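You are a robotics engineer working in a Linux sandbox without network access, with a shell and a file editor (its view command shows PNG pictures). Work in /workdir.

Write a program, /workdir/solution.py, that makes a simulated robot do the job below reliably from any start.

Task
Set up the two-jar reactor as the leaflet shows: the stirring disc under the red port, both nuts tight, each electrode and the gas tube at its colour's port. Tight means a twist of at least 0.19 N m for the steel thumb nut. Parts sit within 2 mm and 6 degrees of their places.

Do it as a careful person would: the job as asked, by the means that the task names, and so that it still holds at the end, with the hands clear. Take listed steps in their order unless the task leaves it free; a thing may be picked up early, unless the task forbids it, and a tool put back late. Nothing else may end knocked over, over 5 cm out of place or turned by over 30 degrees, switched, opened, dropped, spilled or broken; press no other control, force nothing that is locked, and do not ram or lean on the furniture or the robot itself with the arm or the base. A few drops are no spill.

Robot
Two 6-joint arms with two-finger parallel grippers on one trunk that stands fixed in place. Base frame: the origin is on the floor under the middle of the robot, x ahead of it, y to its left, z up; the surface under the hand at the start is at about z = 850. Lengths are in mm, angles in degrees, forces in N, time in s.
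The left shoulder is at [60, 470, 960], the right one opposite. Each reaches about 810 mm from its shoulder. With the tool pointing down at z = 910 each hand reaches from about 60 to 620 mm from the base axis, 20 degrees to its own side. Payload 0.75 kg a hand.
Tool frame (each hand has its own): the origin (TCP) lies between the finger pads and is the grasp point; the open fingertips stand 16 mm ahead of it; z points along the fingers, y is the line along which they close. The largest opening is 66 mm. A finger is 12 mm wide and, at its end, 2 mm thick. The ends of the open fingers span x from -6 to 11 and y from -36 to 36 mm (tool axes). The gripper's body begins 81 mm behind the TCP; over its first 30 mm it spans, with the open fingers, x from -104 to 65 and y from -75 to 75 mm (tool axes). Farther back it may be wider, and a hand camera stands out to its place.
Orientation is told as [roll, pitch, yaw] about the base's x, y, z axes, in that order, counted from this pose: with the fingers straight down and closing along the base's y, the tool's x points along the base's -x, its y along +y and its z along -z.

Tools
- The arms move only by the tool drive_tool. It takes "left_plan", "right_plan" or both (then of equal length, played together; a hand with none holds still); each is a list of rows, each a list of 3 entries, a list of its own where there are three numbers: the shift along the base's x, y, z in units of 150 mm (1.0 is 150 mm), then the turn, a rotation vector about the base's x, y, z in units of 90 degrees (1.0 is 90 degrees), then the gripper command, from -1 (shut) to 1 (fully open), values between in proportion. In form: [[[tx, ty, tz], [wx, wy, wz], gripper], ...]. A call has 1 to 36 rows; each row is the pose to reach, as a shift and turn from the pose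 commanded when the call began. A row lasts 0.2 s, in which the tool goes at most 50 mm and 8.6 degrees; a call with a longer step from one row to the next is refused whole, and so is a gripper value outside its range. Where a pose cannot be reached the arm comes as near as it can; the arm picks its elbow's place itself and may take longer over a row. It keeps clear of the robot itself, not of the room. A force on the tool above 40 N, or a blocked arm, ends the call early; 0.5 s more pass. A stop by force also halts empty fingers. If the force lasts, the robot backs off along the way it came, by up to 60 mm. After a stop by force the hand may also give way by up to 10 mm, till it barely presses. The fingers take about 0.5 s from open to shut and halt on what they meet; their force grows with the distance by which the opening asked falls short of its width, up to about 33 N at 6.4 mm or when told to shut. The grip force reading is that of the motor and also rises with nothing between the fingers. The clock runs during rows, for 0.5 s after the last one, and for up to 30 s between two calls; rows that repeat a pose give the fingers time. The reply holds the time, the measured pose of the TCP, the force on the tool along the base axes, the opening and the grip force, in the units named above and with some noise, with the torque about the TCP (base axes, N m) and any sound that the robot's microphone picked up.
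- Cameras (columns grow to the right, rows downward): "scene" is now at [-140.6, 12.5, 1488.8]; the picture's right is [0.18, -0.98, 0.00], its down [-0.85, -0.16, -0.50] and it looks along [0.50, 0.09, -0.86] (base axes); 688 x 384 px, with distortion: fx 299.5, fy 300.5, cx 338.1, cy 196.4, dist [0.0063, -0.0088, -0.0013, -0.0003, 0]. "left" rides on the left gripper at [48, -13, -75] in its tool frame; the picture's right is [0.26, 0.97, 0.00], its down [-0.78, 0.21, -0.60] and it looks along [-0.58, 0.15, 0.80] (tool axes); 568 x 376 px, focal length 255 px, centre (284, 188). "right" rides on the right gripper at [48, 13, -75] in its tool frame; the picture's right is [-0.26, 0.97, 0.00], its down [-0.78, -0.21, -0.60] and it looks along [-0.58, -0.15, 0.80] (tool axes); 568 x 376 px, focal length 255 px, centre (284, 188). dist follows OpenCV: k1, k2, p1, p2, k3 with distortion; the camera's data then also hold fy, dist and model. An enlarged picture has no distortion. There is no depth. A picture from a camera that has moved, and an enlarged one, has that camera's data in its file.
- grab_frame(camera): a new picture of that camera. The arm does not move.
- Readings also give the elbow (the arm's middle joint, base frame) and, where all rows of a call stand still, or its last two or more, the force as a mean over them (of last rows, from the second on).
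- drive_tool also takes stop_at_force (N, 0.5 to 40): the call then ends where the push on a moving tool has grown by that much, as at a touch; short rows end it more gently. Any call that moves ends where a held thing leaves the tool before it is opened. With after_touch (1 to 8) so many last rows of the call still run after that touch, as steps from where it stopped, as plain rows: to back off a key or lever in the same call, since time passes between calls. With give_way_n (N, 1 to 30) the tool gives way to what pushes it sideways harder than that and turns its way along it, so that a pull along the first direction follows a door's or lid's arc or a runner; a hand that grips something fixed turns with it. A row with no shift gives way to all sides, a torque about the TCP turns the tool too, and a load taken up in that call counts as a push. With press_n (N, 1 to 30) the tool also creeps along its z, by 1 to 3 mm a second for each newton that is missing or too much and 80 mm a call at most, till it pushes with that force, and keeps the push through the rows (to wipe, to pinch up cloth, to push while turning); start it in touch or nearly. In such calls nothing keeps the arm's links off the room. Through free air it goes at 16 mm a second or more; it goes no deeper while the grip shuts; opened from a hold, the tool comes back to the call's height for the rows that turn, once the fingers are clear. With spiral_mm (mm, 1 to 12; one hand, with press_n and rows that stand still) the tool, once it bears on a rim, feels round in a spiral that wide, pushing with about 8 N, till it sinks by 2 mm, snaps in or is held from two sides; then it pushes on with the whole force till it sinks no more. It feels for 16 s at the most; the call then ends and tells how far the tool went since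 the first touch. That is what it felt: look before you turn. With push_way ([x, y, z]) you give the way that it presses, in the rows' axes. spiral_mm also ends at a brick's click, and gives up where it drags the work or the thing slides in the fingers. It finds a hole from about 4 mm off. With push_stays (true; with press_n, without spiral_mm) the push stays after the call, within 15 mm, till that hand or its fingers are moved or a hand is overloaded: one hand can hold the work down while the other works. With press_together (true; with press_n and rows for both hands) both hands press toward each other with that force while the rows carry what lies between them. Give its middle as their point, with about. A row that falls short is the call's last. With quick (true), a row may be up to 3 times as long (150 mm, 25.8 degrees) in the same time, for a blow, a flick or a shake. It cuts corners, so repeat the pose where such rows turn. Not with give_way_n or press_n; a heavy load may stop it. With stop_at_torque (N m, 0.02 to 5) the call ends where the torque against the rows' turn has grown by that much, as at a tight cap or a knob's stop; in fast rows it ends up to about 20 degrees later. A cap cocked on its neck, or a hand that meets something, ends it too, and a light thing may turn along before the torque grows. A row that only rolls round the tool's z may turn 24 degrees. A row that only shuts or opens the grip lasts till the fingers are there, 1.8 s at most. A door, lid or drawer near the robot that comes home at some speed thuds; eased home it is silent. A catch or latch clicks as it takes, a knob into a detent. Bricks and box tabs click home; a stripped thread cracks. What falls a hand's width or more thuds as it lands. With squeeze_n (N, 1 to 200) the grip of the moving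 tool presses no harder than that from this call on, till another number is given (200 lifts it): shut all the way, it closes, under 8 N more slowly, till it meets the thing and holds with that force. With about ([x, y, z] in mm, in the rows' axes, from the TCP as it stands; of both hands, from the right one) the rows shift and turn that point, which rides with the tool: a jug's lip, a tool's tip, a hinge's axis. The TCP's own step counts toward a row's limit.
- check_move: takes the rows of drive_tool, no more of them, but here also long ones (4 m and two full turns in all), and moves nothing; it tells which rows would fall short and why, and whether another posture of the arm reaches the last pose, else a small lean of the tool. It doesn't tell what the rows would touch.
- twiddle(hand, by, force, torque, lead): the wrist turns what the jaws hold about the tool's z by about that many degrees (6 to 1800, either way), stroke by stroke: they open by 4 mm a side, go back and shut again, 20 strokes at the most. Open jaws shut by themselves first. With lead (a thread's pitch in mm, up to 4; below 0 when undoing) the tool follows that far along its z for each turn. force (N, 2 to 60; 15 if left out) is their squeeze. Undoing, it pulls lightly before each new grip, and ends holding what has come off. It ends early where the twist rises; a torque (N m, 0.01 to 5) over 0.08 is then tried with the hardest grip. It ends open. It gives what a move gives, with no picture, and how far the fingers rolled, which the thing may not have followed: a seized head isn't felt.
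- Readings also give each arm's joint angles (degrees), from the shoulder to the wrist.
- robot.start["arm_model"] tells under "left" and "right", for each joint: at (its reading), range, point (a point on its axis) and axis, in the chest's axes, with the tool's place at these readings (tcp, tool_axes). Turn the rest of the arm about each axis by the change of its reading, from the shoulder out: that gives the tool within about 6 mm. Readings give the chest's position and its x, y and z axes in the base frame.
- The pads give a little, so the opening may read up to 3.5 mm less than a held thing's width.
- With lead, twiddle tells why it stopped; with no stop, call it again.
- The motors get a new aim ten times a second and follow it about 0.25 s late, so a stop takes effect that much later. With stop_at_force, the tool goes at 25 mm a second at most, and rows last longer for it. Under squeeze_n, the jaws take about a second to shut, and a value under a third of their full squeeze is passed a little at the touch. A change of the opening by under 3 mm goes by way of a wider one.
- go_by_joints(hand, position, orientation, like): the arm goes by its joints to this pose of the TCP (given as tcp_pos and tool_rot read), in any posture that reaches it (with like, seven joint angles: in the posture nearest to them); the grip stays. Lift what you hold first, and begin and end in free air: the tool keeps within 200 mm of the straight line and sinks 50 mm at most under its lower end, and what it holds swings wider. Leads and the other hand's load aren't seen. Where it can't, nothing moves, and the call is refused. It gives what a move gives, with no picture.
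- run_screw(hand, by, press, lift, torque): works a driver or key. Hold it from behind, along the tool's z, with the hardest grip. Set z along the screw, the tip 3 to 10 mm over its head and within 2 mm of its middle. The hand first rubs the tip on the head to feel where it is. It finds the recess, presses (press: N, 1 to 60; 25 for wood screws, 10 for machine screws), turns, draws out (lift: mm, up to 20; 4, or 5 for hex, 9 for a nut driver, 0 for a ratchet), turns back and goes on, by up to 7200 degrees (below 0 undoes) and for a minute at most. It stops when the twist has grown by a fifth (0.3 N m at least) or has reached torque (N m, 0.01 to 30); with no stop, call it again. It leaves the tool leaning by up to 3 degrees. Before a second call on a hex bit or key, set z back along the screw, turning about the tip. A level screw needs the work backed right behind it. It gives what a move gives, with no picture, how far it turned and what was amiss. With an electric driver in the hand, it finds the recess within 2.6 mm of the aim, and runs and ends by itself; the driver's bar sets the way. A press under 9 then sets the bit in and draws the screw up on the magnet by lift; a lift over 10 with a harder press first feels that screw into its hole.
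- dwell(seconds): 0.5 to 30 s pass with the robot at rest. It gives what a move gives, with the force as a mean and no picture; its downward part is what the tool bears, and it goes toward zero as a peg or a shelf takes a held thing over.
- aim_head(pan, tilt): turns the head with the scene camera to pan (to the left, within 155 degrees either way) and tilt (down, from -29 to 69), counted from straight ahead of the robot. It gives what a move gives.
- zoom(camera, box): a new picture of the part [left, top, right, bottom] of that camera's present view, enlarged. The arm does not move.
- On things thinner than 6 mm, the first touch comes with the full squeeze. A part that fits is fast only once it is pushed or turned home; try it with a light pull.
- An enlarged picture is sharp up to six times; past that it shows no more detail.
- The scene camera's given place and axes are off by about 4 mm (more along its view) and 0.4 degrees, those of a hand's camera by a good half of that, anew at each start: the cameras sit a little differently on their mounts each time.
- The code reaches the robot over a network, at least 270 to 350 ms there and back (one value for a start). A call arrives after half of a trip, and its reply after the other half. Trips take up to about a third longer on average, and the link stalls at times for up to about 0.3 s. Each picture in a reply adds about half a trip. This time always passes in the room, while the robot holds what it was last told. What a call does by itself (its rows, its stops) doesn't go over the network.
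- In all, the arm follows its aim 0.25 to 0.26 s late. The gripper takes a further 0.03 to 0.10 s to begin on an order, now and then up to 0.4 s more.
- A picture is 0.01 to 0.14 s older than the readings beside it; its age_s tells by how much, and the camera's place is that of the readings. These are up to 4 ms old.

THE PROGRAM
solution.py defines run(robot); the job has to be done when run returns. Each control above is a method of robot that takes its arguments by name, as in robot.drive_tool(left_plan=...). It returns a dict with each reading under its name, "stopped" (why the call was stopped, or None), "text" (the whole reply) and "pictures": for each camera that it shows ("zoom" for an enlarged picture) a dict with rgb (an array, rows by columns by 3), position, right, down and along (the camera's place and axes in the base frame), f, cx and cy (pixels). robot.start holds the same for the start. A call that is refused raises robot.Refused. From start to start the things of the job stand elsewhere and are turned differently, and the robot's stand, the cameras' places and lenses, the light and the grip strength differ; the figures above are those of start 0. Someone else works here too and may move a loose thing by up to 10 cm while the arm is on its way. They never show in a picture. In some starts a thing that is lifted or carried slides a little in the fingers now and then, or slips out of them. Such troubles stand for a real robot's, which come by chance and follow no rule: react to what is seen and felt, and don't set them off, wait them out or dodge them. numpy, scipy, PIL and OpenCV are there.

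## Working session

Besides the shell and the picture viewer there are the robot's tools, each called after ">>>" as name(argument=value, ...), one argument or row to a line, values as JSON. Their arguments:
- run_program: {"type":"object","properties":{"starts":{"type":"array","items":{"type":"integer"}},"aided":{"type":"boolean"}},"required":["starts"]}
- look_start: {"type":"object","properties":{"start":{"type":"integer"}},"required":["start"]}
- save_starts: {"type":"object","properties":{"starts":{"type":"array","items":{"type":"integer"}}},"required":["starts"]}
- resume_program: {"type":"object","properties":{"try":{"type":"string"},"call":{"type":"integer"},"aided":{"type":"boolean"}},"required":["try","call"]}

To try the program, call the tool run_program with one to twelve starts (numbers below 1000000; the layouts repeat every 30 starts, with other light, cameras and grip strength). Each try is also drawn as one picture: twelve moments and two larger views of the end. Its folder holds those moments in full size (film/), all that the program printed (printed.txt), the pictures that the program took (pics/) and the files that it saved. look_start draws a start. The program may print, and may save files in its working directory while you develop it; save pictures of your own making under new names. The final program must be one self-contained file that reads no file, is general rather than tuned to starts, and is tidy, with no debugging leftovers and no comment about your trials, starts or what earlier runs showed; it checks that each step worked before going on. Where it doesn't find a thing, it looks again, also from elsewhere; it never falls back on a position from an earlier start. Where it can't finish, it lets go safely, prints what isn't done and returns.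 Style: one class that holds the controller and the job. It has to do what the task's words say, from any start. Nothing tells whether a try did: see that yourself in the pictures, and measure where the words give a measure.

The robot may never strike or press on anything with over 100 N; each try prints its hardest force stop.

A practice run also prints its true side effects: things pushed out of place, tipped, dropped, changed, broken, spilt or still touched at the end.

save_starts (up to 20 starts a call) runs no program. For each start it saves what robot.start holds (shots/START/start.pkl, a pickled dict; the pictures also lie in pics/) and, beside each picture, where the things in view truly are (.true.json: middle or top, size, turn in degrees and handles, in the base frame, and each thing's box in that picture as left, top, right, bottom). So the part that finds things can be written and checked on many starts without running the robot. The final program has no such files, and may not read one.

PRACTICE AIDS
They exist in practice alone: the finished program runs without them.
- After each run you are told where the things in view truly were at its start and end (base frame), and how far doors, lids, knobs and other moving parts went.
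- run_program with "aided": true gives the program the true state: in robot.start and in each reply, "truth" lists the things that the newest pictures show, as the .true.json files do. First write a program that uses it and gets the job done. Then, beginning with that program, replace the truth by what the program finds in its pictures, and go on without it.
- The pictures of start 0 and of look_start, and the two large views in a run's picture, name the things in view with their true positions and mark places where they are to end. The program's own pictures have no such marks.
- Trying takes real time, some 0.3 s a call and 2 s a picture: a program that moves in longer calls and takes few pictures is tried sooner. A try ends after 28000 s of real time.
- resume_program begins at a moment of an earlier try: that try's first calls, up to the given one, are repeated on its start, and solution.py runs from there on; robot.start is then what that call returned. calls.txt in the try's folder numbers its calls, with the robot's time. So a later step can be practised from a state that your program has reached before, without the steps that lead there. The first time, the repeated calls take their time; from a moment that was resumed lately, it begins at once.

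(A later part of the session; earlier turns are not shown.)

```bash
cd /workdir; cat src/d_robot.py
```

```text
# ---------------------------------------------------------------- the robot at work

class Trouble(Exception):
    """A step didn't go as it should."""


class Reactor:
    """Drives the two arms through the steps of the leaflet."""

    def __init__(self, robot):
        self.robot = robot
        self.reply = robot.start
        self.arms = [self.new_arm(name) for name in SIDES]
        self.board = body('board', BOARD)
        self.stand = body('stand', STAND)
        self.shades = [body('rack', RACK_SHADE), body('leaflet', LEAFLET, LEAFLET_POSE)]
        self.ground = np.full(CELLS, TABLE, np.float32)
        self.mapped = None, None
        self.unknown = [body('unknown', [block((-100, -400, 0), (130, 480, 135))])]
        self.loose = []
        self.placed = []
        self.todo = [copy(step) for step in STEPS]
        self.spots = self.likely = self.wish = None
        self.lost_at = np.full(2, np.inf)
        self.upset = set()
        self.rockings = 0
        self.unrest = 0
        self.dice = np.random.default_rng(0)
        self.note(robot.start)
        for arm in self.arms:
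            picture = robot.start['pictures'][arm.name]
            arm.aim = arm.read
            arm.told_mount = inv(shift(*arm.shoulder) @ arm.read) @ told_pose(picture)

    def new_arm(self, name):
        start = self.robot.start
        shoulder = np.add(start['chest position'], start['arm_model'][name]['point'][1])
        return Record(name=name, side=SIDES[name], shoulder=shoulder, base=None, read=None,
                      errors=np.zeros(39), cov=np.diag(ERROR_SIZES ** 2), seen_at=np.zeros(6),
                      mount=camera_mount(SIDES[name]), tip=np.eye(4), opening=WIDEST,
                      width=WIDEST, force=np.zeros(3), lag=np.zeros(6), held=None, parked=False,
                      calibrated=False)

    # ------------------------------------------------------------ readings and the arms' model

    def note(self, reply):
        self.reply = reply
        for arm in self.arms:
            turn = Rotation.from_euler('xyz', reply[arm.name + '_tool_rot'], degrees=True)
            position = reply[arm.name + '_tcp_pos'] - arm.shoulder
            arm.read = framed(turn.as_matrix() @ DOWN[:3, :3], position)
            arm.width = reply[arm.name + '_grip_width']
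            arm.force = np.array(reply[arm.name + '_wrist_force'])
            arm.twist = -arm.read[:3, Z] @ reply[arm.name + '_wrist_torque']
        return reply

    def tool(self, arm, joints=None):
        """Where the tool truly is in the work frame, now or at these joint readings."""
        joints = inverse(arm.read) if joints is None else joints
        return arm.base @ forward(joints, arm.errors)[0] @ arm.tip

    def rough_joints(self, arm, tools):
        return inverse(inv(arm.base @ shift(*arm.errors[SHIFTS][:3])) @ tools) - arm.errors[OFFSETS]

    def joints_for(self, arm, tool):
        """The joint readings at which the tool truly has this pose."""
        joints = self.rough_joints(arm, tool)
        goal = inv(arm.base) @ tool @ inv(arm.tip)
        scale = np.array([1, 1, 1, 200, 200, 200])
        for _ in range(6):
            pose, slopes = forward(joints, arm.errors)
            J = slopes[:, OFFSETS] * scale[:, None]
            joints = joints + np.linalg.solve(J.T @ J + 30 * np.eye(6),
                                              J.T @ (gap(goal, pose) * scale))
        return joints

    def reading_for(self, arm, tool):
        return forward(self.joints_for(arm, tool))[0]

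    # ------------------------------------------------------------ moving

    def drive(self, arm, steps, **options):
        """One call with a row for each step, a shift and a turn from the pose last commanded."""
        rows = [[list(step[:3] / 150), list(step[3:] / (90 * DEG)), 2 * arm.opening / WIDEST - 1]
                for step in steps]
        self.note(self.robot.drive_tool(**{arm.name + '_plan': rows}, **options))
        arm.aim = arm.read if self.reply['stopped'] else nudged(arm.aim, steps[-1])
        return self.reply['stopped']

    def send(self, arm, path, rest=0, eager=10, **options):
        """Drives through poses as the arm reads them; tells why it was stopped, if it was.

        A joint trails its command by FRICTION_LAG, so one that turns round gets that much extra,
        the sooner the more eager the move is.
        """
        path = list(path) + [path[-1]] * rest
        while path:
            joints = start = inverse(arm.read)
            steps, lag, last = [np.zeros(6)], arm.lag, arm.read
            while path and len(steps) < 33 and norm(steps[-1][3:]) < 115 * DEG:
                before, joints = joints, inverse(path.pop(0))
                lag = np.clip(lag + eager * (joints - before), -FRICTION_LAG, FRICTION_LAG)
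                pose = forward(joints + lag - arm.lag)[0]
                rows = int((norm(gap(pose, last).reshape(2, 3), axis=1) / LONGEST_ROW).max()) + 1
                steps += list(np.linspace(steps[-1], gap(pose, arm.read), rows + 1)[1:])
                last = pose
            stopped = self.drive(arm, steps[1:], **options)
            end = inverse(arm.read)
            short = np.where(abs(end - start) > .5 * DEG, 0, joints - end)
            arm.lag = np.clip(lag + short, -FRICTION_LAG, FRICTION_LAG)
            if stopped:
                return stopped
        return None

    def glide(self, arm, goal, pace=25, **options):
        """Moves the tool straight to goal, by pace mm a row at the most."""
        path = stepped(straight(arm.read, self.reading_for(arm, goal)), pace)
        return self.send(arm, path, **options)

    def settle(self, arm, goal, across, along):
        """Glides to goal again and again, till the tool comes to rest near enough to it."""
        for count in range(9):
            miss = gap(goal, self.tool(arm)) / (1 + max(count - 2, 0) / 4)
            if norm(miss[:2]) < across and abs(miss[Z]) < along and norm(miss[3:]) < 1.5 * DEG:
                return
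            eager = 10 if count == 0 and norm(miss[:3]) > 3 else .7
            if self.glide(arm, goal, 12, rest=CREEP_ROWS, eager=eager):
                return

    def grip(self, arm, opening, **options):
        arm.opening = float(np.clip(opening, 0, WIDEST))
        self.drive(arm, [np.zeros(6)] * 2, **options)

    def check_hold(self, arm):
        if arm.held and not fits(arm.held.name, arm.width):
            raise Trouble('the %s slipped out of the fingers' % arm.held.name)

    def terrain(self, but=None, things=None):
        """The height map of the things as they stand, or of those given, but for one."""
        things = without(things or [self.stand, *self.unknown, *self.loose, *self.placed], but)
        key = [b.pose.round(1).tolist() for b in things]
        if key != self.mapped[0]:
            self.mapped = key, widened(piled(self.ground, things))
        return self.mapped[1]

    def strain(self, arm, tools):
        """How ill the arm takes these tool poses: 0 at ease, infinite out of reach."""
        joints = self.rough_joints(arm, tools)
        low, high = JOINT_RANGE
        spare = np.minimum(joints - low, high - joints) / DEG
        spare[..., 2] -= np.maximum(-arm.errors[2], 0) / DEG
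        cost = (np.maximum(1 - spare / [20, 15, 32, 90, 30, 40], 0) ** 2) @ [9, 9, 26, 9, 12, 9]
        return np.where(spare.min(-1) < 0, np.inf, cost)

    def posture_cost(self, arm, tools, opening, terrain, tight=False):
        """Strain and lack of room at each of these tool poses; in a tight spot any room will do."""
        cost = self.strain(arm, tools)
        possible = np.isfinite(cost)
        points, wish = hand_points(opening)
        points = carry(tools[possible], points)
        share = (clearance(terrain, points, .6 * (wish - 4)) / wish).min(-1, initial=1)
        lack = np.where(share < .3, np.inf, 80 * (1 - share) ** 2)
        if tight:
            room = clearance(terrain, points).min(-1, initial=9)
            lack = np.minimum(lack, np.where(room < 0, np.inf, 160 - 12 * room))
        cost[possible] += lack
        return cost

    def climb(self, arm, tool, height, slant=0):
        """The way from a pose up to a height, drawn in where the arm's reach demands it.

        With slant it first goes that many times as far to the arm's own side as it is drawn in.
        """
        wrist = point(tool, z=-LINKS[5, Z]) - arm.base[:3, 3]
        reach, span = max(norm(wrist), EASY_REACH), norm(wrist[:2])

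        def way(t):
            lift = t * max(height - tool[Z, 3], 0)
            excess = max(span - max(reach ** 2 - (wrist[Z] + lift) ** 2, 0) ** .5, 0)
            aside = spin(Z, arm.side * min(slant * excess, 110) / span)
            drawn = point(aside, *wrist[:2] * (1 - excess / span))
            return shift(*(drawn - wrist)[:2], lift) @ tool
        return way

    def climbing_room(self, arm, tool, points, terrain):
        """The least room of the points where the best way up leaves the vertical, and its slant."""
        best = -np.inf, 0
        for slant in (0, 1.3, 2.8):
            way = self.climb(arm, tool, 330, slant)
            tools = np.array(list(map(way, np.linspace(0, 1, 16))))
            tools = tools[norm(tools[:, :2, 3] - tool[:2, 3], axis=1) > 1]
            room = clearance(terrain, carry(tools, points)).min(initial=MARGINS[-1])
            if room > best[0]:
                best = room, slant
            if room >= 9:
                break
        return best

    def travel(self, arm, goal, pace=35):
        """Takes the tool to goal over everything that stands in the way."""
        if arm.parked:
            for other in self.arms:
                if other is not arm:
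                    self.park(other)
        arm.parked = False
        if not arm.held and arm.opening < arm.width - 3:
            self.grip(arm, arm.opening)
        terrain = self.terrain()
        points = hand_points(max(arm.opening, arm.width))[0]
        if arm.held:
            points = np.r_[points, carry(arm.held.pose, skin(arm.held.solids, 8))]

        def room(tools):
            spots = carry(np.array(tools), points)
            return sum(clearance(terrain, spots, below).min() for below in (0, 8, 20))

        start = self.tool(arm)
        if arm.opening > arm.width + 3 and room([start]) < 9:
            opening, arm.opening = arm.opening, arm.width
            self.glide(arm, self.climb(arm, start, start[Z, 3] + 35)(1))
            start, arm.opening = self.tool(arm), opening
        wanted = min(room([start]), room([goal]))
        ends = [(end, self.climbing_room(arm, end, points, terrain)[1]) for end in (start, goal)]
        best = None
        for height in np.arange(min(start[Z, 3], goal[Z, 3]), 360, 20):
            up, down = (self.climb(arm, end, height, slant) for end, slant in ends)
            first, last = self.joints_for(arm, up(1)), self.joints_for(arm, down(1))
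            swing = np.linspace(first, last, max(10, int(abs(last - first).max() / .05)))
            tools = [self.tool(arm, q) for q in swing]
            length = norm(np.diff([t[:3, 3] for t in tools], axis=0), axis=1).sum()
            lack = (3 * MARGINS[-1] if length > 60 else wanted) - room(tools)
            if best is None or lack < best[0]:
                best = lack, up, first, last, down
            if lack <= 0:
                break
        _, up, first, last, down = best
        path = (stepped(lambda t: self.reading_for(arm, up(t)), pace, 0)
                + stepped(lambda t: forward(first + t * (last - first))[0], pace)
                + stepped(lambda t: self.reading_for(arm, down(1 - t)), pace * .7, 0))
        if self.send(arm, path):
            self.check_hold(arm)
            raise Trouble('the %s arm was stopped on its way' % arm.name)

    def park(self, arm, ahead=270, out=10):
        """Takes the hand up and out to its own side."""
        if not arm.parked:
            self.travel(arm, arm.base @ shift(ahead, out * arm.side, 210) @ DOWN)
            arm.parked = True

    # ------------------------------------------------------------ looking

    def picture(self, arm, points=None, margin=0):
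        """A view of the hand's camera; with points, enlarged to them and a margin round them."""
        if points is None:
            picture = self.robot.grab_frame(camera=arm.name)['pictures'][arm.name]
        else:
            whole = view_of(self.robot.start['pictures'][arm.name], self.tool(arm) @ arm.mount)
            size = np.array(whole.rgb.shape[1::-1])
            pixels = project(whole, carry(shift(*point(compass(4), margin).T), points))
            pixels = np.clip(pixels.reshape(-1, 2), 0, size)
            half = size * np.clip(((np.ptp(pixels, axis=0) + 14) / size).max(), 1 / 6, 1) / 2
            centre = np.clip((pixels.min(0) + pixels.max(0)) / 2, half, size - half)
            box = np.clip(np.r_[centre - half, centre + half], 0, np.r_[size, size])
            picture = self.robot.zoom(camera=arm.name, box=box.tolist())['pictures']['zoom']
        arm.read = shift(*-arm.shoulder) @ told_pose(picture) @ inv(arm.told_mount)
        return self.aimed(arm, view_of(picture, None))

    def aimed(self, arm, view):
        """The view with its pose and its covers set from where the hand now is."""
        tool = self.tool(arm)
        view.pose = tool @ arm.mount
        view.covers = [body('fingers', finger_covers(arm.width), tool)]
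        return view

    def landmarks(self):
        return [self.board, self.stand] + [b for b in self.placed if b.name == 'lid']

    def things(self, *but):
        """The things that can't be seen through, but for some."""
        every = [self.board, self.stand, *self.shades, *self.loose, *self.placed]
        return [b for b in without(every, *but) if b.name != 'jar']

    def look(self, arm):
        """Takes a picture and calibrates the arm by the board and the stand in it."""
        view = self.picture(arm)
        joints = inverse(arm.read)
        keep = np.ones(39)
        keep[REMAINDER] = np.exp(-norm(joints - arm.seen_at) / .5)
        arm.errors = arm.errors * keep
        arm.cov = arm.cov * np.outer(keep, keep) + np.diag((1 - keep ** 2) * ERROR_SIZES ** 2)
        arm.seen_at = joints

        view = self.aimed(arm, view)
        pose, slopes = forward(joints, arm.errors)
        pose = arm.base @ pose
        expected = slopes @ arm.cov @ slopes.T
        marks = self.landmarks()
        others = self.things(*marks) + (moved([arm.held], self.tool(arm)) if arm.held else [])
        found = search([view], marks, pose[:3, 3], expected, others)
        view.found = found
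        if found.count > 40 and found.score > (.5 if arm.calibrated else .62):
            arm.calibrated = True
            seen = inv(arm.base) @ inv(motion(found.step, pose[:3, 3])) @ pose
            before = arm.errors
            for _ in range(3):
                pose, slopes = forward(joints, arm.errors)
                gain = arm.cov @ slopes.T @ inv(slopes @ arm.cov @ slopes.T)
                arm.errors = before + gain @ (gap(seen, pose) + slopes @ (arm.errors - before))
            gained = np.eye(39) - gain @ slopes
            arm.cov = gained @ arm.cov @ gained.T + gain @ found.cov @ gain.T
        return self.aimed(arm, view)

    def find_fingers(self, arm, views):
        """Learns from views with the fingers open where the fingertips lie from the camera."""
        nominal = camera_mount(arm.side)
        views = [Record(**{**vars(view), 'pose': nominal, 'covers': []}) for view in views]
        fingers = [body('fingers', finger_edges(arm.width))]
        found = search(views, fingers, nominal[:3, 3], spread(2.2, .15))
        arm.tip = motion(found.step, nominal[:3, 3])
        arm.mount = inv(arm.tip) @ nominal
        self.trace('fingers', found)
        return found.score > .6

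    def vantage(self, arm, target, distance, like=DOWN):
        """A free tool pose, turned much like like, that points at target from that far."""
        yaws, tilts = np.meshgrid(np.arange(-180, 180, 15) * DEG, np.arange(-40, 61, 10) * DEG)
        turns = np.r_[[framed(like[:3, :3], (0, 0, 0))],
                      spin(Z, yaws.ravel()) @ spin(Y, -tilts.ravel()) @ DOWN]
        unlike = Rotation.from_matrix(turns[:, :3, :3] @ like[:3, :3].T).magnitude() / DEG
        terrain, things = self.terrain(), self.things()
        options = []
        for farther in (0, 30, 70):
            tools = shift(*target) @ turns @ shift(z=-distance - farther)
            cost = self.posture_cost(arm, shift(z=-8) @ tools, WIDEST, terrain)
            cost += unlike / 4 + (lean(turns @ DOWN) / 15) ** 2 + farther / 8
            options += [(c, tool) for c, tool in zip(cost, tools) if np.isfinite(c)]
        options.sort(key=lambda option: option[0])
        for _, tool in options[:150]:
            eye = (tool @ arm.mount)[:3, 3]
            if not hidden(things, eye, np.array([target + 22 * unit(eye - target)]))[0]:
                return tool
        if not options:
            raise Trouble('the %s hand has no place to look from' % arm.name)
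        return options[0][1]

    def find_stand(self):
        """Sets the work frame from the scene camera, with the hands out of its way."""
        for arm in self.arms:
            arm.base = shift(*arm.shoulder - [350, 0, MAT_HEIGHT])
            self.glide(arm, self.climb(arm, self.tool(arm), 300)(1), 30)
        height, width = self.robot.start['pictures']['scene']['rgb'].shape[:2]
        for ahead, out in ((270, 10), (170, -40), (300, -120)):
            for arm in self.arms:
                arm.parked = False
                self.park(arm, ahead, out)
            picture = self.robot.zoom(camera='scene', box=[0, 0, width, height])['pictures']['zoom']
            view = view_of(picture, told_pose(picture))
            origin, score = board_place(view, [self.board, self.stand], self.shades)
            self.trace('board', origin, score)
            if score > .25:
                break
        else:
            raise Trouble('the set-up board is not in view')
        for arm in self.arms:
            arm.base = shift(*arm.shoulder - origin)
        bases = [body('base', [tube(105, -110, -50), tube(70, -50, 60)], arm.base)
                 for arm in self.arms]
        self.ground = piled(bare_table(), [self.board, self.shades[1], *bases])
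        self.spots = np.r_[free_ground(self.terrain(things=[self.stand]), 16, 6),
                           grid((30, 110), (-370, -150), 16, RACK_TOP)] + 12 * UP
        self.likely = np.exp(-np.maximum(past_mat(self.spots)[0], 0) / 70)
        self.wish = self.likely.copy()

    def calibrate(self, arm):
        """Shows the stand to the hand's camera from several sides."""
        views = []
        for x, y in ((0, 50), (-55, 130), (40, 250), (60, 60), (-40, 0), (0, 120), (0, -40)):
            self.travel(arm, self.vantage(arm, np.array([x, y * arm.side, 0.]), 200))
            views.append(self.scan(arm))
            if len(views) > 2 and arm.calibrated and self.find_fingers(arm, views):
                return
        raise Trouble('the %s hand does not see the stand' % arm.name)

    # ------------------------------------------------------------ finding the parts

    def missing(self, name):
        """Whether fewer of these parts are known than are needed."""
        return (sum(step.name == name for step in STEPS)
                > sum(b.name == name for b in self.loose + self.placed))

    def recognise(self, arm, thing, doubt):
        """Takes an enlarged picture of a thing and, if it is there, corrects its pose."""
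        view = self.picture(arm, extent(thing), 2 * doubt)
        others = self.things(thing)
        found = matched(view, thing, others, doubt)
        if any(b is thing for b in self.loose):
            found.good = confirms(thing.name, found)
        else:
            found.good = convincing(view, thing.name, found, others)
        if found.good:
            thing.pose = found.pose
        self.trace('see_' + thing.name, view, [part(thing.name, found.pose)], found, found.good, found.pose, getattr(thing, 'share', ''))
        return found

    def vacant(self, name, spots):
        """At which spots such a part could stand without running into one that is known."""
        free = np.ones(spots.shape[:-1], bool)
        for b in self.loose + [b for b in self.placed if b.name in SMALL_PARTS]:
            if b.name not in LONG_PARTS:
                least = (GRIPS[b.name].width + GRIPS[name].width * (name != 'lid')) / 2 - 4
                free &= norm(spots[..., :2] - middle(b)[:2], axis=-1) > least
        return free

    def guesses(self, view, name, lying):
        """Where the view may show such a part, apart from the things that are known."""
        spots = np.empty((0, 3)) if lying else np.reshape(SLOTS.get(name, []), (-1, 3))
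        if lying or name not in (*PORTS, 'bridge'):
            terrain = self.terrain(things=[self.stand, *self.loose, *self.placed])
            room = 0 if name == 'lid' else .3 * GRIPS[name].width
            spots = np.r_[spots, free_ground(terrain, 2 if room < 10 else 3, room)]
            if name in self.upset and name in SMALL_PARTS:
                lids = [b for b in self.loose + self.placed if b.name == 'lid']
                spots = np.vstack([spots, *(carry(lid.pose, LID_FACE) for lid in lids)])
        spots = spots[self.vacant(name, spots)]
        return hints(view, name, spots, resting_poses(name, lying), self.things())

    def scan(self, arm):
        """Takes a picture, and a closer one of each place where it may show a missing part."""
        view = self.look(arm)
        if arm.calibrated:
            for name, look in LOOKS.items():
                for lying in (False, True) if name in self.upset and look.lying else (False,):
                    for guess in self.guesses(view, name, lying) if self.missing(name) else ():
                        if (self.missing(name) and self.recognise(arm, guess, 3).good
                                and self.vacant(name, middle(guess))):
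                            self.loose.append(guess)
            self.wish[in_sight(view, self.spots, self.things())] *= .25
        return view

    def outlooks(self):
        """Poses of the hands over the table, the spots that each one shows, and its ease."""
        yaws, tilts = np.arange(-90, 91, 45) * DEG, np.array([-15, 5, 30]) * DEG
        turns = spin(Z, yaws[:, None]) @ spin(Y, -tilts)
        places = shift(*grid((-140, 221), (-480, 541), 60, 195).T)
        tools = (places[:, None, None] @ turns @ DOWN).reshape(-1, 4, 4)
        terrain, things = self.terrain(), self.things()
        options = []
        for arm in self.arms:
            view = view_of(self.robot.start['pictures'][arm.name], None)
            costs = self.posture_cost(arm, shift(z=-10) @ tools, WIDEST, terrain)
            for tool, cost in zip(tools[costs < 8], costs[costs < 8]):
                view.pose = tool @ arm.mount
                view.covers = [body('fingers', finger_covers(WIDEST), tool)]
                options.append((arm, tool, in_sight(view, self.spots, things), 1 - cost / 30))
        return map(np.array, zip(*options))

    def look_for(self, names):
        """Looks from one place after another, where most is unseen, till the parts are found."""
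        if not any(map(self.missing, names)):
            return
        arms, tools, shown, ease = self.outlooks()
        ease *= 1 - self.unrest / 40 * self.dice.random(len(ease))
        rarity = (shown.sum(0) + 5.) ** -.5
        for count in range(24):
            if count == 5:
                self.upset.add('bushing')
                self.wish += self.likely / 2
            busy = np.array([.6 if arm.parked else 1 for arm in arms])
            k = (shown @ (self.wish * rarity) * ease * busy).argmax()
            ease[k] = 0
            arms[k].opening = WIDEST
            self.travel(arms[k], tools[k])
            self.scan(arms[k])
            if not any(map(self.missing, names)):
                return
        self.upset.update(names)

    def forget(self, thing):
        """Notes that a thing isn't where it was, so that it is looked for round there first."""
        self.loose, self.placed = without(self.loose, thing), without(self.placed, thing)
        self.lost_at = middle(thing)[:2]
        self.upset.add(thing.name)
        apart = norm(self.spots[:, :2] - self.lost_at, axis=1)
        self.wish = np.exp(-apart / 60) + .02 * self.likely
```

```bash
cd /workdir; sed -n 1,340p src/e_handling.py
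```

```text
    # ------------------------------------------------------------ planning

    def easiest(self, arm, tools, lift, costs, points, terrain):
        """The least cost of these tool poses, with the way up from them, and its index."""
        options = [(np.inf, 0)]
        for k in np.argsort(costs)[:3]:
            if costs[k] < min(options)[0]:
                room = self.climbing_room(arm, lift @ tools[k], points, terrain)[0]
                if room >= 0:
                    options.append((costs[k] + np.interp(room, [0, 1.5, 9], [90, 35, 0]), k))
        return min(options)

    def plan(self, thing, steps, terrain=None, tight=False):
        """The easiest way to take a thing and to lower it into the seat of one of the steps."""
        name, depth = thing.name, steps[0].depth
        terrain = terrain or self.terrain(thing)
        count = {'lid': 1, 'bridge': 2}.get(name, 24)
        turns = compass(72 if tight else count)
        seats = np.concatenate([step.seat @ compass(count) for step in steps])
        extras = np.repeat([step.cost for step in steps], count)
        extras = extras + self.unrest * self.dice.random(len(extras))
        low = shift(z=depth + 5 if name == 'disc' and depth else 0)
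        lift, hover = shift(z=rise(thing)), shift(z=depth + HOVER)
        opening = min(GRIPS[name].width + (7 if tight else 10), WIDEST)
        best = Record(cost=np.inf)
        for hold in holds(name, tight):
            picks, places = thing.pose @ turns @ hold.pose, self.stand.pose @ seats @ hold.pose
            points = np.r_[hand_points(opening)[0], carry(inv(hold.pose), skin(thing.solids, 8))]
            for arm in self.arms:
                cost = hold.cost + 4 * max(hold.tilt - steps[0].tilt, 0)
                if cost + extras.min() >= best.cost:
                    continue
                costs = (self.posture_cost(arm, picks, opening, terrain, tight)
                         + self.strain(arm, lift @ picks) / 2)
                costs[cost + extras.min() + costs >= best.cost] = np.inf
                taking, i = self.easiest(arm, picks, lift, costs, points, terrain)
                if taking == np.inf:
                    continue
                costs = (self.posture_cost(arm, low @ places, opening - 4, terrain)
                         + self.strain(arm, hover @ places) + extras)
                giving, j = self.easiest(arm, places, hover, costs, points, terrain)
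                if cost + taking + giving < best.cost:
                    best = Record(arm=arm, thing=thing, cost=cost + taking + giving, hold=hold,
                                  turn=turns[i], seat=seats[j], depth=depth, opening=opening)
        return best

    def scene_at(self, step):
        """The things as they will stand when a step comes."""
        before = self.todo[:[s is step for s in self.todo].index(True)]
        gone = {s.name for s in before} - {step.name}
        return ([self.stand, *self.placed] + [b for b in self.loose if b.name not in gone]
                + [part(s.name, self.stand.pose @ s.seat) for s in before])

    def stopovers(self, thing):
        """Lists of places where a thing may be set down on its way: upright, or still lying."""
        name, back = thing.name, inv(self.stand.pose)
        if name == 'lid':
            return [[place(name, back @ shift(LID_CLEAR_X, thing.pose[Y, 3]), 0)]]
        if name == 'bridge':
            return []
        if name in PORTS:
            port = self.stand.pose @ LID_SEAT @ shift(*PORTS['blue'], LID_TOP)
            taken = np.array([middle(b)[:2] for b in self.loose + self.placed if b.name in PORTS])
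            return [[place(name, back @ hole @ shift(z=-SHAFTS[name]), SHAFTS[name])
                     for hole in holes if norm(taken - hole[:2, 3], axis=1).min() > 15]
                    for holes in ([port], [shift(*at, RACK_TOP) for at in RACK_SLOTS])]
        rests = [np.eye(4)[None]]
        if lean(thing.pose) > 45 and LOOKS[name].lying:
            rests.append(resting_poses(name, True)[[7, 9, 11]])
        terrain, points = self.terrain(thing), skin(thing.solids, 8)
        return [[place(name, back @ pose, 0) for at in SPARE_SPOTS for pose in shift(*at) @ poses
                 if clearance(terrain, carry(pose, points), -1).min() > 8] for poses in rests]

    def detour(self, thing, step):
        """The easiest way to a place from which the thing is easily taken for its step."""
        now, later = self.terrain(thing), self.terrain(thing, self.scene_at(step))
        ways = [Record(cost=np.inf)]
        for spots in self.stopovers(thing):
            for spot in spots:
                there = part(thing.name, self.stand.pose @ spot.seat)
                spot.cost = self.plan(there, [step], later).cost
            spots = sorted(spots, key=lambda spot: spot.cost)[:8]
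            if spots and spots[0].cost < 2 * AWKWARD:
                ways.append(self.plan(thing, spots, now))
                if ways[-1].cost < spots[0].cost + AWKWARD:
                    break
                if thing.name in SMALL_PARTS:
                    ways.append(self.plan(thing, spots, now, True))
        return min(ways, key=lambda way: way.cost)

    # ------------------------------------------------------------ picking

    def examine(self, arm, thing, like):
        """Looks at a thing from close by and corrects its pose."""
        arm.opening = WIDEST
        long = thing.name in LONG_PARTS
        for distance, doubt in ((70, 3), (120, 6)):
            self.travel(arm, self.vantage(arm, top_of(thing), distance + 40 * long, like))
            self.look(arm)
            if self.recognise(arm, thing, doubt + 3 * long).good:
                return
        self.forget(thing)
        raise Trouble('the %s is not where it was' % thing.name)

    def take(self, way):
        """Grips a thing and lifts it free."""
        arm, thing, g = way.arm, way.thing, GRIPS[way.thing.name]
        self.trace('plan', thing.name, arm.name, way.hold.tilt, way.cost, thing.pose, way.seat, way.hold.sway)
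        on_thing = way.turn @ way.hold.pose
        self.examine(arm, thing, thing.pose @ on_thing)
        over = overhang(thing, thing.pose @ on_thing) + 5
        arm.opening = way.opening
        self.travel(arm, shift(z=over + 8) @ thing.pose @ on_thing)
        seen = self.recognise(arm, thing, 1.5)
        if seen.count > 25 and seen.score < .6 * LOOKS[thing.name].match:
            self.forget(thing)
            raise Trouble('the %s has gone from under the hand' % thing.name)
        goal = thing.pose @ on_thing
        self.settle(arm, shift(z=over) @ goal, 1.5, 4)
        self.glide(arm, shift(z=3) @ goal, 8, rest=CREEP_ROWS)
        self.settle(arm, goal, 1.2, 1)
        self.grip(arm, 0)
        self.trace('grip', gap(self.tool(arm), goal), arm.width)
        if not fits(thing.name, arm.width):
            self.grip(arm, way.opening)
            self.glide(arm, shift(z=over + 10) @ goal)
            self.forget(thing)
            raise Trouble('the fingers missed the ' + thing.name)
        held = inv(self.tool(arm)) @ thing.pose @ way.turn
        held[Y, 3] -= point(held, z=g.floor + g.depth)[Y]
        arm.held, arm.sway = part(thing.name, held), abs(way.hold.sway)
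        arm.source = thing.pose @ way.turn, rise(thing) - 10 if stands_in_hole(thing) else 0
        self.loose = without(self.loose, thing)
        self.glide(arm, shift(z=rise(thing)) @ self.tool(arm), 8)
        self.check_hold(arm)
        self.checkpoint()

    def pull_out(self):
        """Draws the lid away from the rack, with the shut fingertips hooked in its ports."""
        for lid in [b for b in self.loose if b.name == 'lid' and b.pose[Z, 3] < 10] * 5:
            ports = carry(lid.pose, np.array([[*at, LID_TOP] for at in PORTS.values()]))
            ports = [min(end, key=lambda port: port[X]) for end in (ports[:2], ports[2:])]
            other, port = sorted(ports, key=lambda port: port[X])
            pull = shift(max(LID_CLEAR_X - 16 - port[X], -45))
            if pull[X, 3] > -8:
                return
            yaws, tilts = np.meshgrid(np.arange(-80, 81, 10) * DEG, np.arange(25, 46, 5) * DEG)
            tools = (shift(*port) @ spin(Z, yaws.ravel()) @ spin(Y, -tilts.ravel()) @ DOWN
                     @ shift(1 - FINGER_EDGE, 0, -FINGER_TIP))
            terrain = self.terrain(lid)
            costs = [self.posture_cost(arm, tools, 0, terrain) + (abs(yaws) + tilts).ravel() * 5
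                     + self.posture_cost(arm, pull @ tools, 0, terrain) for arm in self.arms]
            k, i = np.unravel_index(np.argmin(costs), np.shape(costs))
            arm, tool = self.arms[k], tools[i]
            self.trace('pull', arm.name, tool, costs[k][i], pull)
            if costs[k][i] == np.inf:
                return
            before = lid.pose
            self.examine(arm, lid, tool)
            tool = shift(*point(lid.pose @ inv(before), *port) - port) @ tool
            arm.opening = 0
            self.travel(arm, shift(z=12) @ tool)
            self.settle(arm, shift(z=2) @ tool, 1, 2)
            self.send(arm, [arm.read] * 5, press_n=4, push_way=self.downward(arm))
            tool = self.tool(arm)
            path = stepped(straight(arm.read, self.reading_for(arm, pull @ tool)), 4)
            self.send(arm, path, 1, press_n=4, push_way=self.downward(arm))
            drawn = gap(self.tool(arm), tool)[:3]
            self.glide(arm, shift(z=20) @ self.tool(arm), 8)
            swing = np.cross(port - other, drawn)[Z] / norm(port - other) ** 2
            lid.pose = motion([0, 0, 0, 0, 0, swing], other) @ lid.pose
            self.examine(arm, lid, tool)

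    # ------------------------------------------------------------ placing

    def measure_held(self, arm):
        """Corrects the pose of the held part in the hand, where it may have slid.

        The flat disc's outline tells little of a slight tilt, so only a large one counts for it.
        """
        view = self.picture(arm, carry(self.tool(arm), extent(arm.held)), 5)
        tool = self.tool(arm)
        thing, = moved([arm.held], tool)
        pivot = point(tool, PAD_MIDDLE, 0, 10)
        give = .03 if thing.name == 'disc' else 1
        tries = []
        for slide, turn in ((1.5, 3 * give), (5, 10 * give), (4, 25)):
            cov = spread((slide, .4 + arm.sway / 20, slide), (give + arm.sway / 2, turn, .7))
            tries.append(search([view], [thing], pivot, turned_spread(cov, tool), self.things()))
            found = tries[np.argmax([t.score / 1.15 ** k for k, t in enumerate(tries)])]
            if len(tries) > 1 and found.score > .5:
                break
        thing.pose = motion(found.step, pivot) @ thing.pose
        self.trace('held', view, [thing], *tries)
        if found.score < .3:
            raise Trouble('the %s is not seen in the hand' % thing.name)
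        arm.held.pose = inv(tool) @ thing.pose

    def peek(self, arm, over, marks):
        """A tool pose near over, and turned like it, from which the marks show past the part."""
        offsets = np.r_[grid((-90, 91), (-90, 91), 15), grid((-90, 91), (-90, 91), 15, 25)]
        view = view_of(self.robot.start['pictures'][arm.name], over @ arm.mount)
        spots = (marks - offsets[:, None]).reshape(-1, 3)
        covers = [body('fingers', finger_covers(arm.width), over), *moved([arm.held], over)]
        shown = in_frame(view, project(view, spots), 15) & ~hidden(covers, view.pose[:3, 3], spots)
        tools = shift(*offsets.T) @ over
        room = clearance(self.terrain(), carry(tools, extent(arm.held)), 8).min(1)
        costs = (self.posture_cost(arm, tools, arm.width, self.terrain()) + 100 * (room < 9)
                 + norm(offsets, axis=1) / 6 - 40 * shown.reshape(len(offsets), -1).mean(1))
        return tools[costs.argmin()] if np.isfinite(costs.min()) else over

    def find_seat(self, arm, seat, marks):
        """The seat as this hand sees it, and a close view of it; follows the stand if it slid."""
        hosts = [self.stand] + [b for b in self.placed if b.name in ('lid', 'bushing')]
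        others = self.things(*hosts) + (moved([arm.held], self.tool(arm)) if arm.held else [])
        centre = marks.mean(0)
        wide, close = self.look(arm), self.picture(arm, marks, 22)
        for slide, turn, least, match in ((2.5, 1, 30, .4), (14, 5, 200, .5)):
            cov = spread((slide, slide, .4), (.15, .15, turn))
            found = search([wide, close], hosts, centre, cov, others)
            self.trace('host', close, moved(hosts, motion(found.step, centre)), found)
            if found.count > least and found.score > match:
                break
        else:
            return seat, close
        slide = motion(found.step * [1, 1, 0, 0, 0, 1], centre)
        if norm(found.step[:2]) + 100 * abs(found.step[5]) > 1.5:
            for thing in [self.stand, *self.placed]:
                thing.pose = slide @ thing.pose
        return shift(z=found.step[Z]) @ slide @ seat, close

    def line_up(self, arm, seat, depth):
        """Brings the held part over its seat; gives the seat as this hand sees it."""
        marks = carry(shift(z=depth) @ seat, mouth_marks(arm.held.name))
        hover = shift(z=depth + HOVER)
        self.travel(arm, self.peek(arm, hover @ seat @ inv(arm.held.pose), marks), 30)
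        self.measure_held(arm)
        if (abs(point(inv(self.stand.pose) @ seat)[:2]) < STAND[0].b[:2]).all():
            seat = self.find_seat(arm, seat, marks)[0]
        else:
            self.look(arm)
        self.travel(arm, hover @ seat @ inv(arm.held.pose), 20)
        return seat

    def downward(self, arm):
        """The true way down, in the axes of the readings."""
        lower = self.reading_for(arm, shift(z=-5) @ self.tool(arm))
        return unit(lower[:3, 3] - arm.read[:3, 3]).tolist()

    def miss(self, arm, seat):
        """How far the held part is from its seat."""
        return gap(self.tool(arm) @ arm.held.pose, seat)

    def sink(self, arm, seat, drop):
        """Lowers the held part by drop and steers it toward the axis of its seat."""
        step = self.miss(arm, seat) * [-.8, -.8, 0, 0, 0, -.8] - [0, 0, drop, 0, 0, 0]
        tool = self.tool(arm)
        return self.glide(arm, motion(step, (tool @ arm.held.pose)[:3, 3]) @ tool, 4, eager=0)

    def insert(self, arm, seat, mouths):
        """Lowers the held part into its seat, slowly at the heights where it enters an opening.

        Where it bears on a rim, it is lifted, measured anew and set down a little to one side.
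        """
        self.settle(arm, shift(z=mouths[0] + 9) @ seat @ inv(arm.held.pose), 1.2, 3)
        self.check_hold(arm)
        heading = np.arctan2(*self.tool(arm)[1::-1, X])
        for peck in PECKS:
            aim = shift(*point(spin(Z, heading), *peck)) @ seat
            height, slack, free = self.miss(arm, seat)[Z], 0., max(arm.force[Z], 0)
            for _ in range(40):
                mouth = max([m for m in mouths if m - 2.5 < height], default=-9)
                drop = np.clip(min(height - mouth - 6, height + 1), 2.2, 12)
                if self.sink(arm, aim, drop):
                    self.check_hold(arm)
                    raise Trouble('the %s was stopped on its way in' % arm.held.name)
                before, height = height, self.miss(arm, seat)[Z]
                slack = slack + drop - (before - height) if before - height < .5 * drop else 0
                self.trace('down', self.miss(arm, aim), slack, arm.force)
                at_rim = min(abs(height - np.array(mouths))) < 2.5
                most = 4 if height < 1.5 else 6 if height < 3 or at_rim else 13
                if height < -1.5 or slack > most or arm.force[Z] - free > HARDEST_PUSH:
                    break
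            if arm.held.name == 'jar' and 3 < height < mouths[0] + 2:
                self.send(arm, [arm.read] * 2, press_n=4, spiral_mm=3, push_way=self.downward(arm))
                height, slack = self.miss(arm, seat)[Z] - 1, 0
                self.trace('spiral', self.miss(arm, aim), self.reply['stopped'])
            tips = carry(inv(seat) @ self.tool(arm), fingertips(arm.width))[:, Z].min()
            on_tips = tips < mouths[0] + 2 and arm.held.name not in ON_STUDS
            self.drive(arm, [np.array([0, 0, max(slack - 1, 0), 0, 0, 0])])
            if height < 3 or (on_tips and height < mouths[0] / 2):
                return
            self.settle(arm, shift(z=height + 8) @ aim @ inv(arm.held.pose), 3, 2.5)
            self.trace('stall', height)
            if on_tips:
                raise Trouble('the %s has slid too deep into the fingers' % arm.held.name)
            self.measure_held(arm)
        raise Trouble('the %s does not go in' % arm.held.name)

    def drop_in(self, arm, seat, depth):
        """Lowers the disc into the jar as far as the fingers fit, and lets it go level."""
        fingers = carry(inv(arm.held.pose), hand_points(GRIPS['disc'].width + 2.5)[0])
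        dip = fingers[norm(fingers[:, :2], axis=1) > JAR_BORE - 1.5, Z].min() - 1
        goal = shift(z=depth - dip) @ seat @ inv(arm.held.pose)
        self.settle(arm, shift(z=dip) @ goal, 1, 3)
        self.check_hold(arm)
        self.glide(arm, shift(z=4) @ goal, 6, rest=CREEP_ROWS)
        self.settle(arm, goal, .7, 1.5)
        self.trace('over', self.miss(arm, seat), arm.force, dip)
        self.release(arm, 2.5, dip + 12)

    def release(self, arm, play=8, clear=12):
        """Opens the fingers and lifts them off the part."""
        thing, = moved([arm.held], self.tool(arm))
        self.grip(arm, GRIPS[thing.name].width + play)
        arm.held = None
        self.glide(arm, shift(z=overhang(thing, self.tool(arm)) + clear) @ self.tool(arm), 8)

    def set_down(self, arm, seat, depth):
        """Puts the held part into a seat of that depth, or on the ground, and gives that part."""
        name = arm.held.name
        seat = self.line_up(arm, seat, depth)
        if name == 'disc' and depth:
            self.drop_in(arm, seat, depth)
        elif depth:
            shelf = [RACK_SHELF] if depth > RACK_SHELF and seat[Z, 3] < 20 else []
            self.insert(arm, seat, [depth, SECOND_MOUTH.get(name, depth), *shelf])
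            self.release(arm)
        else:
            self.glide(arm, shift(z=3) @ seat @ inv(arm.held.pose), 5, rest=CREEP_ROWS)
            self.settle(arm, shift(z=-.8) @ seat @ inv(arm.held.pose), 2, 1.2)
            self.release(arm)
        self.loose.append(part(name, seat))
        return self.loose[-1]

    def rock(self, arm, seat):
        """Tips the held jar to four sides in free air, so that a disc on its edge falls over.

        The last of them is the side that will lie under the red port.
```

```bash
cd /workdir; sed -n 340,700p src/e_handling.py
```

```text
        The last of them is the side that will lie under the red port.
        """
        x, y, _ = point(inv(seat), *PORTS['red'])
        sides = spin(Z, np.arctan2(y, x) + np.array([90, -90, 180, 0]) * DEG)
        tips = np.r_[[np.eye(4)], sides @ spin(Y, 42 * DEG) @ inv(sides)]
        places = shift(*grid((-150, 51), (-250, 251), 50, 150).T)[:, None] @ compass(12)
        tools = places.reshape(-1, 1, 4, 4) @ tips @ inv(arm.held.pose)
        costs = self.posture_cost(arm, tools.reshape(-1, 4, 4), WIDEST, self.terrain())
        upright, *tipped = tools[np.minimum(costs, 1e4).reshape(-1, len(tips)).sum(1).argmin()]
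        self.travel(arm, upright)
        for tool in tipped:
            self.travel(arm, tool)
            self.travel(arm, upright)

    def shift_to(self, way, rocked=False):
        self.take(way)
        if rocked:
            self.rock(way.arm, way.seat)
        return self.set_down(way.arm, self.stand.pose @ way.seat, way.depth)

    def nearer_arm(self, pose):
        return min(self.arms, key=lambda arm: norm(arm.base[:2, 3] - pose[:2, 3]))

    def sighting(self, arm, thing, like):
        """Looks at a part that should sit in the reactor; gives the fit if it shows about there.

        From one side a disc on its edge may look like a flat one, so it has to pass in two views.
        """
        arm.opening = WIDEST
        disc = thing.name == 'disc'
        cov = spread((8, 8, .6), 1) if disc else spread((1.3, 1.3, 2.5), (2, 2, .5))
        on_stand, passed = inv(self.stand.pose) @ thing.pose, 0
        for distance, turn in ((70, 0), (70, 80), (120, -40), (120, 20)):
            thing.pose = self.stand.pose @ on_stand
            distance += 40 * (disc or thing.name in LONG_PARTS)
            self.travel(arm, self.vantage(arm, top_of(thing), distance, spin(Z, turn * DEG) @ like))
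            seat, view = self.find_seat(arm, thing.pose, extent(thing))
            found = search([view], [part(thing.name, seat)], point(seat), cov, self.things(thing))
            found.pose = motion(found.step, point(seat)) @ seat
            self.trace('sits_' + thing.name, view, [part(thing.name, found.pose)], found)
            flat = found.score * found.count > FLAT_MATCH
            passed += flat if disc else confirms(thing.name, found)
            if passed == (2 if disc else 1):
                return found
        return None

    # ------------------------------------------------------------ the nuts

    def nut_grip(self, arm, nut):
        """The most upright tool pose that the arm reaches on a nut that is down on the lid."""
        spot = nut.pose[:2, 3]
        outward = np.arctan2(*(spot - arm.base[:2, 3])[::-1])
        for tilt in np.arange(0, 30) * DEG:
            tool = (shift(*spot, POST_TOP + LID_TOP + 8.5) @ spin(Z, outward) @ spin(Y, -tilt)
                    @ DOWN @ shift(z=3.5 - FINGER_TIP))
            over = shift(z=21) @ tool
            if min(self.rough_joints(arm, over)[2], self.joints_for(arm, over)[2]) > 25 * DEG:
                break
        return tool

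    def nut_height(self, arm, nut):
        """Looks at a nut on its stud, corrects its place and tells how high it is over the lid."""
        seen = self.sighting(arm, nut, self.nut_grip(arm, nut))
        if not seen:
            self.forget(nut)
            raise Trouble('the nut is not seen on its stud')
        nut.pose = shift(*seen.pose[:2, 3], nut.pose[Z, 3])
        return np.clip(seen.pose[Z, 3] - POST_TOP - LID_TOP, 0, NUT_DROP)

    def reset_aim(self, arm):
        """Commands the present pose outright, so that the commanded pose is known exactly."""
        pose = arm.read
        turn = Rotation.from_matrix(pose[:3, :3] @ DOWN[:3, :3].T).as_euler('xyz', degrees=True)
        with suppress(self.robot.Refused):
            self.note(self.robot.go_by_joints(
                hand=arm.name, position=list(pose[:3, 3] + arm.shoulder), orientation=list(turn),
                like=self.reply[arm.name + '_joint angles']))
            arm.aim = pose

    def roll(self, arm, angle, pace, **options):
        """Turns the last joint alone to an angle, by pace a row; tells why it was stopped."""
        turn = angle - inverse(arm.read)[5]
        turns = np.linspace(0, turn, min(2 + int(abs(turn) / pace), 36))
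        return self.drive(arm, np.outer(turns, np.r_[0, 0, 0, arm.aim[:3, Z]]), **options)

    def close_on_nut(self, arm, tool, opening):
        """Grips a nut on its stud."""
        self.settle(arm, tool, 1, 1.3)
        self.grip(arm, opening)
        self.trace('gripped', gap(self.tool(arm), tool), arm.width, arm.force)
        if arm.width < GRIPS['nut'].width - 3:
            raise Trouble('the fingers missed the nut on its stud')

    def leave_nut(self, arm):
        """Opens the fingers and lifts them straight up."""
        self.grip(arm, NUT_OPENING)
        self.glide(arm, shift(z=17) @ self.tool(arm), 8)

    def run_down(self, arm, nut):
        """Turns a nut down its stud with a light grip, stroke by stroke, till it resists.

        The hand bears down a little, so that it can't lift the nut off before the thread takes.
        """
        height = self.nut_height(arm, nut)
        tool = self.nut_grip(arm, nut)
        rest = self.joints_for(arm, tool)[5]
        swing = min(1.6 * np.arcsin(6 / max(lean(tool @ DOWN), 6)), 140 * DEG)
        arm.opening = NUT_OPENING
        self.travel(arm, shift(z=height + 16) @ tool)
        self.reset_aim(arm)
        self.trace('screw', arm.name, lean(tool @ DOWN), height)
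        self.checkpoint()
        for _ in range(int((height + 4) / PITCH * np.pi / swing) + 2):
            self.grip(arm, NUT_OPENING)
            self.glide(arm, shift(z=height + 7) @ tool @ spin(Z, inverse(arm.read)[5] - rest), 8)
            self.roll(arm, -swing, 23 * DEG)
            start = shift(z=height) @ tool @ spin(Z, -swing - rest)
            self.trace('back', gap(self.tool(arm), start), arm.twist)
            self.close_on_nut(arm, start, GRIPS['nut'].width - 4.5)
            self.glide(arm, shift(z=-1) @ self.tool(arm))
            stopped = self.roll(arm, swing, (18 if height > 1.5 else 8) * DEG, stop_at_torque=.15)
            height = max(height - PITCH * (inverse(arm.read)[5] + swing) / (2 * np.pi), 0)
            nut.pose[Z, 3] = POST_TOP + LID_TOP + height
            self.trace('turned', (inverse(arm.read)[5] + swing) / DEG, height, gap(self.tool(arm), tool)[:3], arm.twist, arm.force, (stopped or '')[-90:-50])
            if stopped:
                break
        self.leave_nut(arm)

    def tighten(self, arm, nut):
        """Turns a nut by small steps with the full grip; gives the most twist that it bore.

        A weak grip slips on the knurl, so it is taken anew, each time nearer to the pads' edge.
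        """
        height = self.nut_height(arm, nut)
        borne = 0
        for inset in (1.5, 0, -2):
            tool = shift(z=height / 2 - 1.5) @ self.nut_grip(arm, nut) @ shift(-inset)
            arm.opening = NUT_OPENING
            self.travel(arm, shift(z=15) @ tool)
            self.close_on_nut(arm, tool, 0)
            step = 2 * DEG * np.r_[-inset * arm.read[:3, Y], arm.read[:3, Z]]
            last = 0
            for _ in range(25):
                stopped = self.drive(arm, [step] * 2)
                borne, last = max(borne, (last + arm.twist) / 2), arm.twist
                self.trace('tight', inverse(arm.read)[5] / DEG, arm.twist, gap(self.tool(arm), tool)[:3], stopped)
                if stopped or borne > WANTED_TWIST or not fits('nut', arm.width):
                    break
            self.leave_nut(arm)
            if borne > LEAST_TWIST or borne < LEAST_TWIST / 2:
                break
        return borne

    def screw_on(self, nut):
        """Runs a nut that sits on its stud down to the lid and tightens it."""
        arm = self.nearer_arm(nut.pose)
        self.run_down(arm, nut)
        twist = self.tighten(arm, nut)
        if twist < LEAST_TWIST:
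            raise Trouble('the nut does not get tight')
        nut.pose[Z, 3] = POST_TOP + LID_TOP
        if self.nut_height(arm, nut) > 2.5:
            raise Trouble('the nut is not seen down on the lid')
        print('A nut is tightened with %.2f N m.' % twist)

    # ------------------------------------------------------------ the job

    def make_room(self):
        """Moves the small parts that the growing reactor would shut in."""
        self.look_for(SMALL_PARTS)
        for thing in [b for b in self.loose if b.name in SMALL_PARTS]:
            steps = [s for s in self.todo if s.name == thing.name]
            cost = min(self.plan(thing, [step], self.terrain(thing, self.scene_at(step))).cost
                       for step in steps)
            if cost > AWKWARD:
                way = self.detour(thing, steps[-1])
                if way.cost + 10 < cost:
                    self.shift_to(way)

    def check_seated(self, arm, thing):
        """Makes sure by a picture that a part sits where it was put."""
        seen = self.sighting(arm, thing, self.tool(arm))
        if not seen:
            self.forget(thing)
            raise Trouble('the %s is not seen in its place' % thing.name)
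        aside = abs(seen.step[:2]).max() * (thing.name != 'disc')
        if max(aside, seen.step[Z]) > 2.5 or norm(seen.step[3:5]) > 5 * DEG:
            thing.pose = seen.pose
            raise Trouble('the %s does not sit right' % thing.name)

    def count_in(self, step, thing, seat):
        """Counts a part to the reactor."""
        step.part = part(thing.name, self.stand.pose @ seat)
        self.loose = without(self.loose, thing)
        self.placed.append(step.part)

    def fell_in(self, step):
        """Whether a part that was lost near its seat is seen to sit there."""
        thing, wish = part(step.name, self.stand.pose @ step.seat), self.wish
        if not self.missing(step.name) or norm(thing.pose[:2, 3] - self.lost_at) > 40:
            return False
        self.loose.append(thing)
        try:
            self.check_seated(self.nearer_arm(thing.pose), thing)
        except Trouble:
            self.wish = wish
            return False
        self.count_in(step, thing, step.seat)
        return True

    def put_in(self, step):
        """Fetches a part, by way of a better place if it lies awkwardly, and seats it."""
        if step.name not in SMALL_PARTS or all(b.name != step.name for b in self.loose):
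            self.look_for([step.name])
        things = [b for b in self.loose if b.name == step.name]
        if not things:
            raise Trouble('a %s is not found' % step.name)
        self.pull_out()
        seat = point(self.stand.pose @ step.seat)
        things = [b for b in things if norm(point(b.pose) - seat) < 20] or things
        way = min((self.plan(thing, [step]) for thing in things), key=lambda way: way.cost)
        if step.name == 'disc' and lean(way.thing.pose) > 5:
            way.cost += 2 * AWKWARD
        if way.cost > AWKWARD:
            other = min((self.detour(thing, step) for thing in things), key=lambda way: way.cost)
            if other.cost + 10 < way.cost:
                way = self.plan(self.shift_to(other), [step])
        if way.cost == np.inf:
            raise Trouble('there is no way to take the ' + step.name)
        thing = self.shift_to(way, step.rocked)
        if step.name != 'disc':
            self.check_seated(way.arm, thing)
        self.count_in(step, thing, way.seat)

    def rock_first(self, disc):
        """Puts a step before the others, in which the disc's jar is rocked and seated again."""
        jar = min((b for b in self.placed if b.name == 'jar'),
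                  key=lambda jar: norm(point(jar.pose) - point(disc.pose)))
        self.placed = without(self.placed, jar)
        self.loose.append(jar)
        self.todo.insert(0, place('jar', inv(self.stand.pose) @ jar.pose, WELL_TOP - FLOOR))
        self.todo[0].rocked = True
        self.rockings += 1

    def do_step(self):
        """Does the next step of the leaflet, or what is left of it."""
        step = self.todo[0]
        if not any(b is step.part for b in self.placed) and not self.fell_in(step):
            self.put_in(step)
        if step.name == 'nut':
            self.screw_on(step.part)
        if step.name == 'disc':
            arm = self.nearer_arm(step.part.pose)
            if not self.sighting(arm, step.part, DOWN):
                if self.rockings < ROCKINGS:
                    return self.rock_first(step.part)
                print('The disc was let go inside its jar, but is not seen to lie flat.')
        self.step_done()
        self.todo.pop(0)

    def let_go(self):
        """Empties the hands: what they hold goes back to where it was taken from."""
        for arm in self.arms:
            if arm.held:
                self.grip(arm, 0)
                if fits(arm.held.name, arm.width):
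                    with suppress(Trouble, self.robot.Refused):
                        self.set_down(arm, *arm.source)
            if arm.held:
                if fits(arm.held.name, arm.width):
                    with suppress(Trouble, self.robot.Refused):
                        self.lay_down(arm)
                self.forget(*moved([arm.held], self.tool(arm)))
                self.release(arm)

    def lay_down(self, arm):
        """Lowers the held part to the freest of the spare spots, however it lies in the hand."""
        thing, = moved([arm.held], self.tool(arm))
        foot = np.r_[middle(thing)[:2], extent(thing)[:, Z].min()]
        tools = shift(*(np.c_[SPARE_SPOTS, np.ones(len(SPARE_SPOTS))] - foot).T) @ self.tool(arm)
        room = clearance(self.terrain(), carry(tools, extent(arm.held))).min(1)
        costs = self.posture_cost(arm, tools, arm.width, self.terrain()) - 5 * room
        self.travel(arm, tools[costs.argmin()], 20)

    def persist(self, action, *arguments):
        """Does something, and after a mishap again, each time a little differently."""
        for attempt in range(ATTEMPTS):
            self.unrest = 5 * attempt
            try:
                return action(*arguments)
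            except (Trouble, self.robot.Refused) as trouble:
                print('Mishap: %s.' % trouble)
                self.trace('trouble', trouble)
                self.let_go()
        raise Trouble('%d attempts have failed' % ATTEMPTS)

    def survey(self):
        """Finds the board, calibrates the arms and finds the parts."""
        self.find_stand()
        for arm in self.arms:
            self.persist(self.calibrate, arm)
        self.persist(self.look_for, LOOKS)
        self.unknown = []

    def work(self):
        """Does the steps of the leaflet in their order."""
        try:
            self.survey()
            with suppress(Trouble):
                self.persist(self.pull_out)
                self.persist(self.make_room)
            while self.todo:
                self.persist(self.do_step)
            print('All steps of the leaflet are done.')
        except (Trouble, self.robot.Refused) as trouble:
            print('Stopped: %s.' % trouble)
            print('Not done:', ', '.join(step.name for step in self.todo))
        for arm in self.arms:
            with suppress(Trouble, self.robot.Refused):
                self.park(arm)

    def trace(self, *items):
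        pass

    def checkpoint(self):
        pass

    def step_done(self):
        pass


def run(robot):
    Reactor(robot).work()
```

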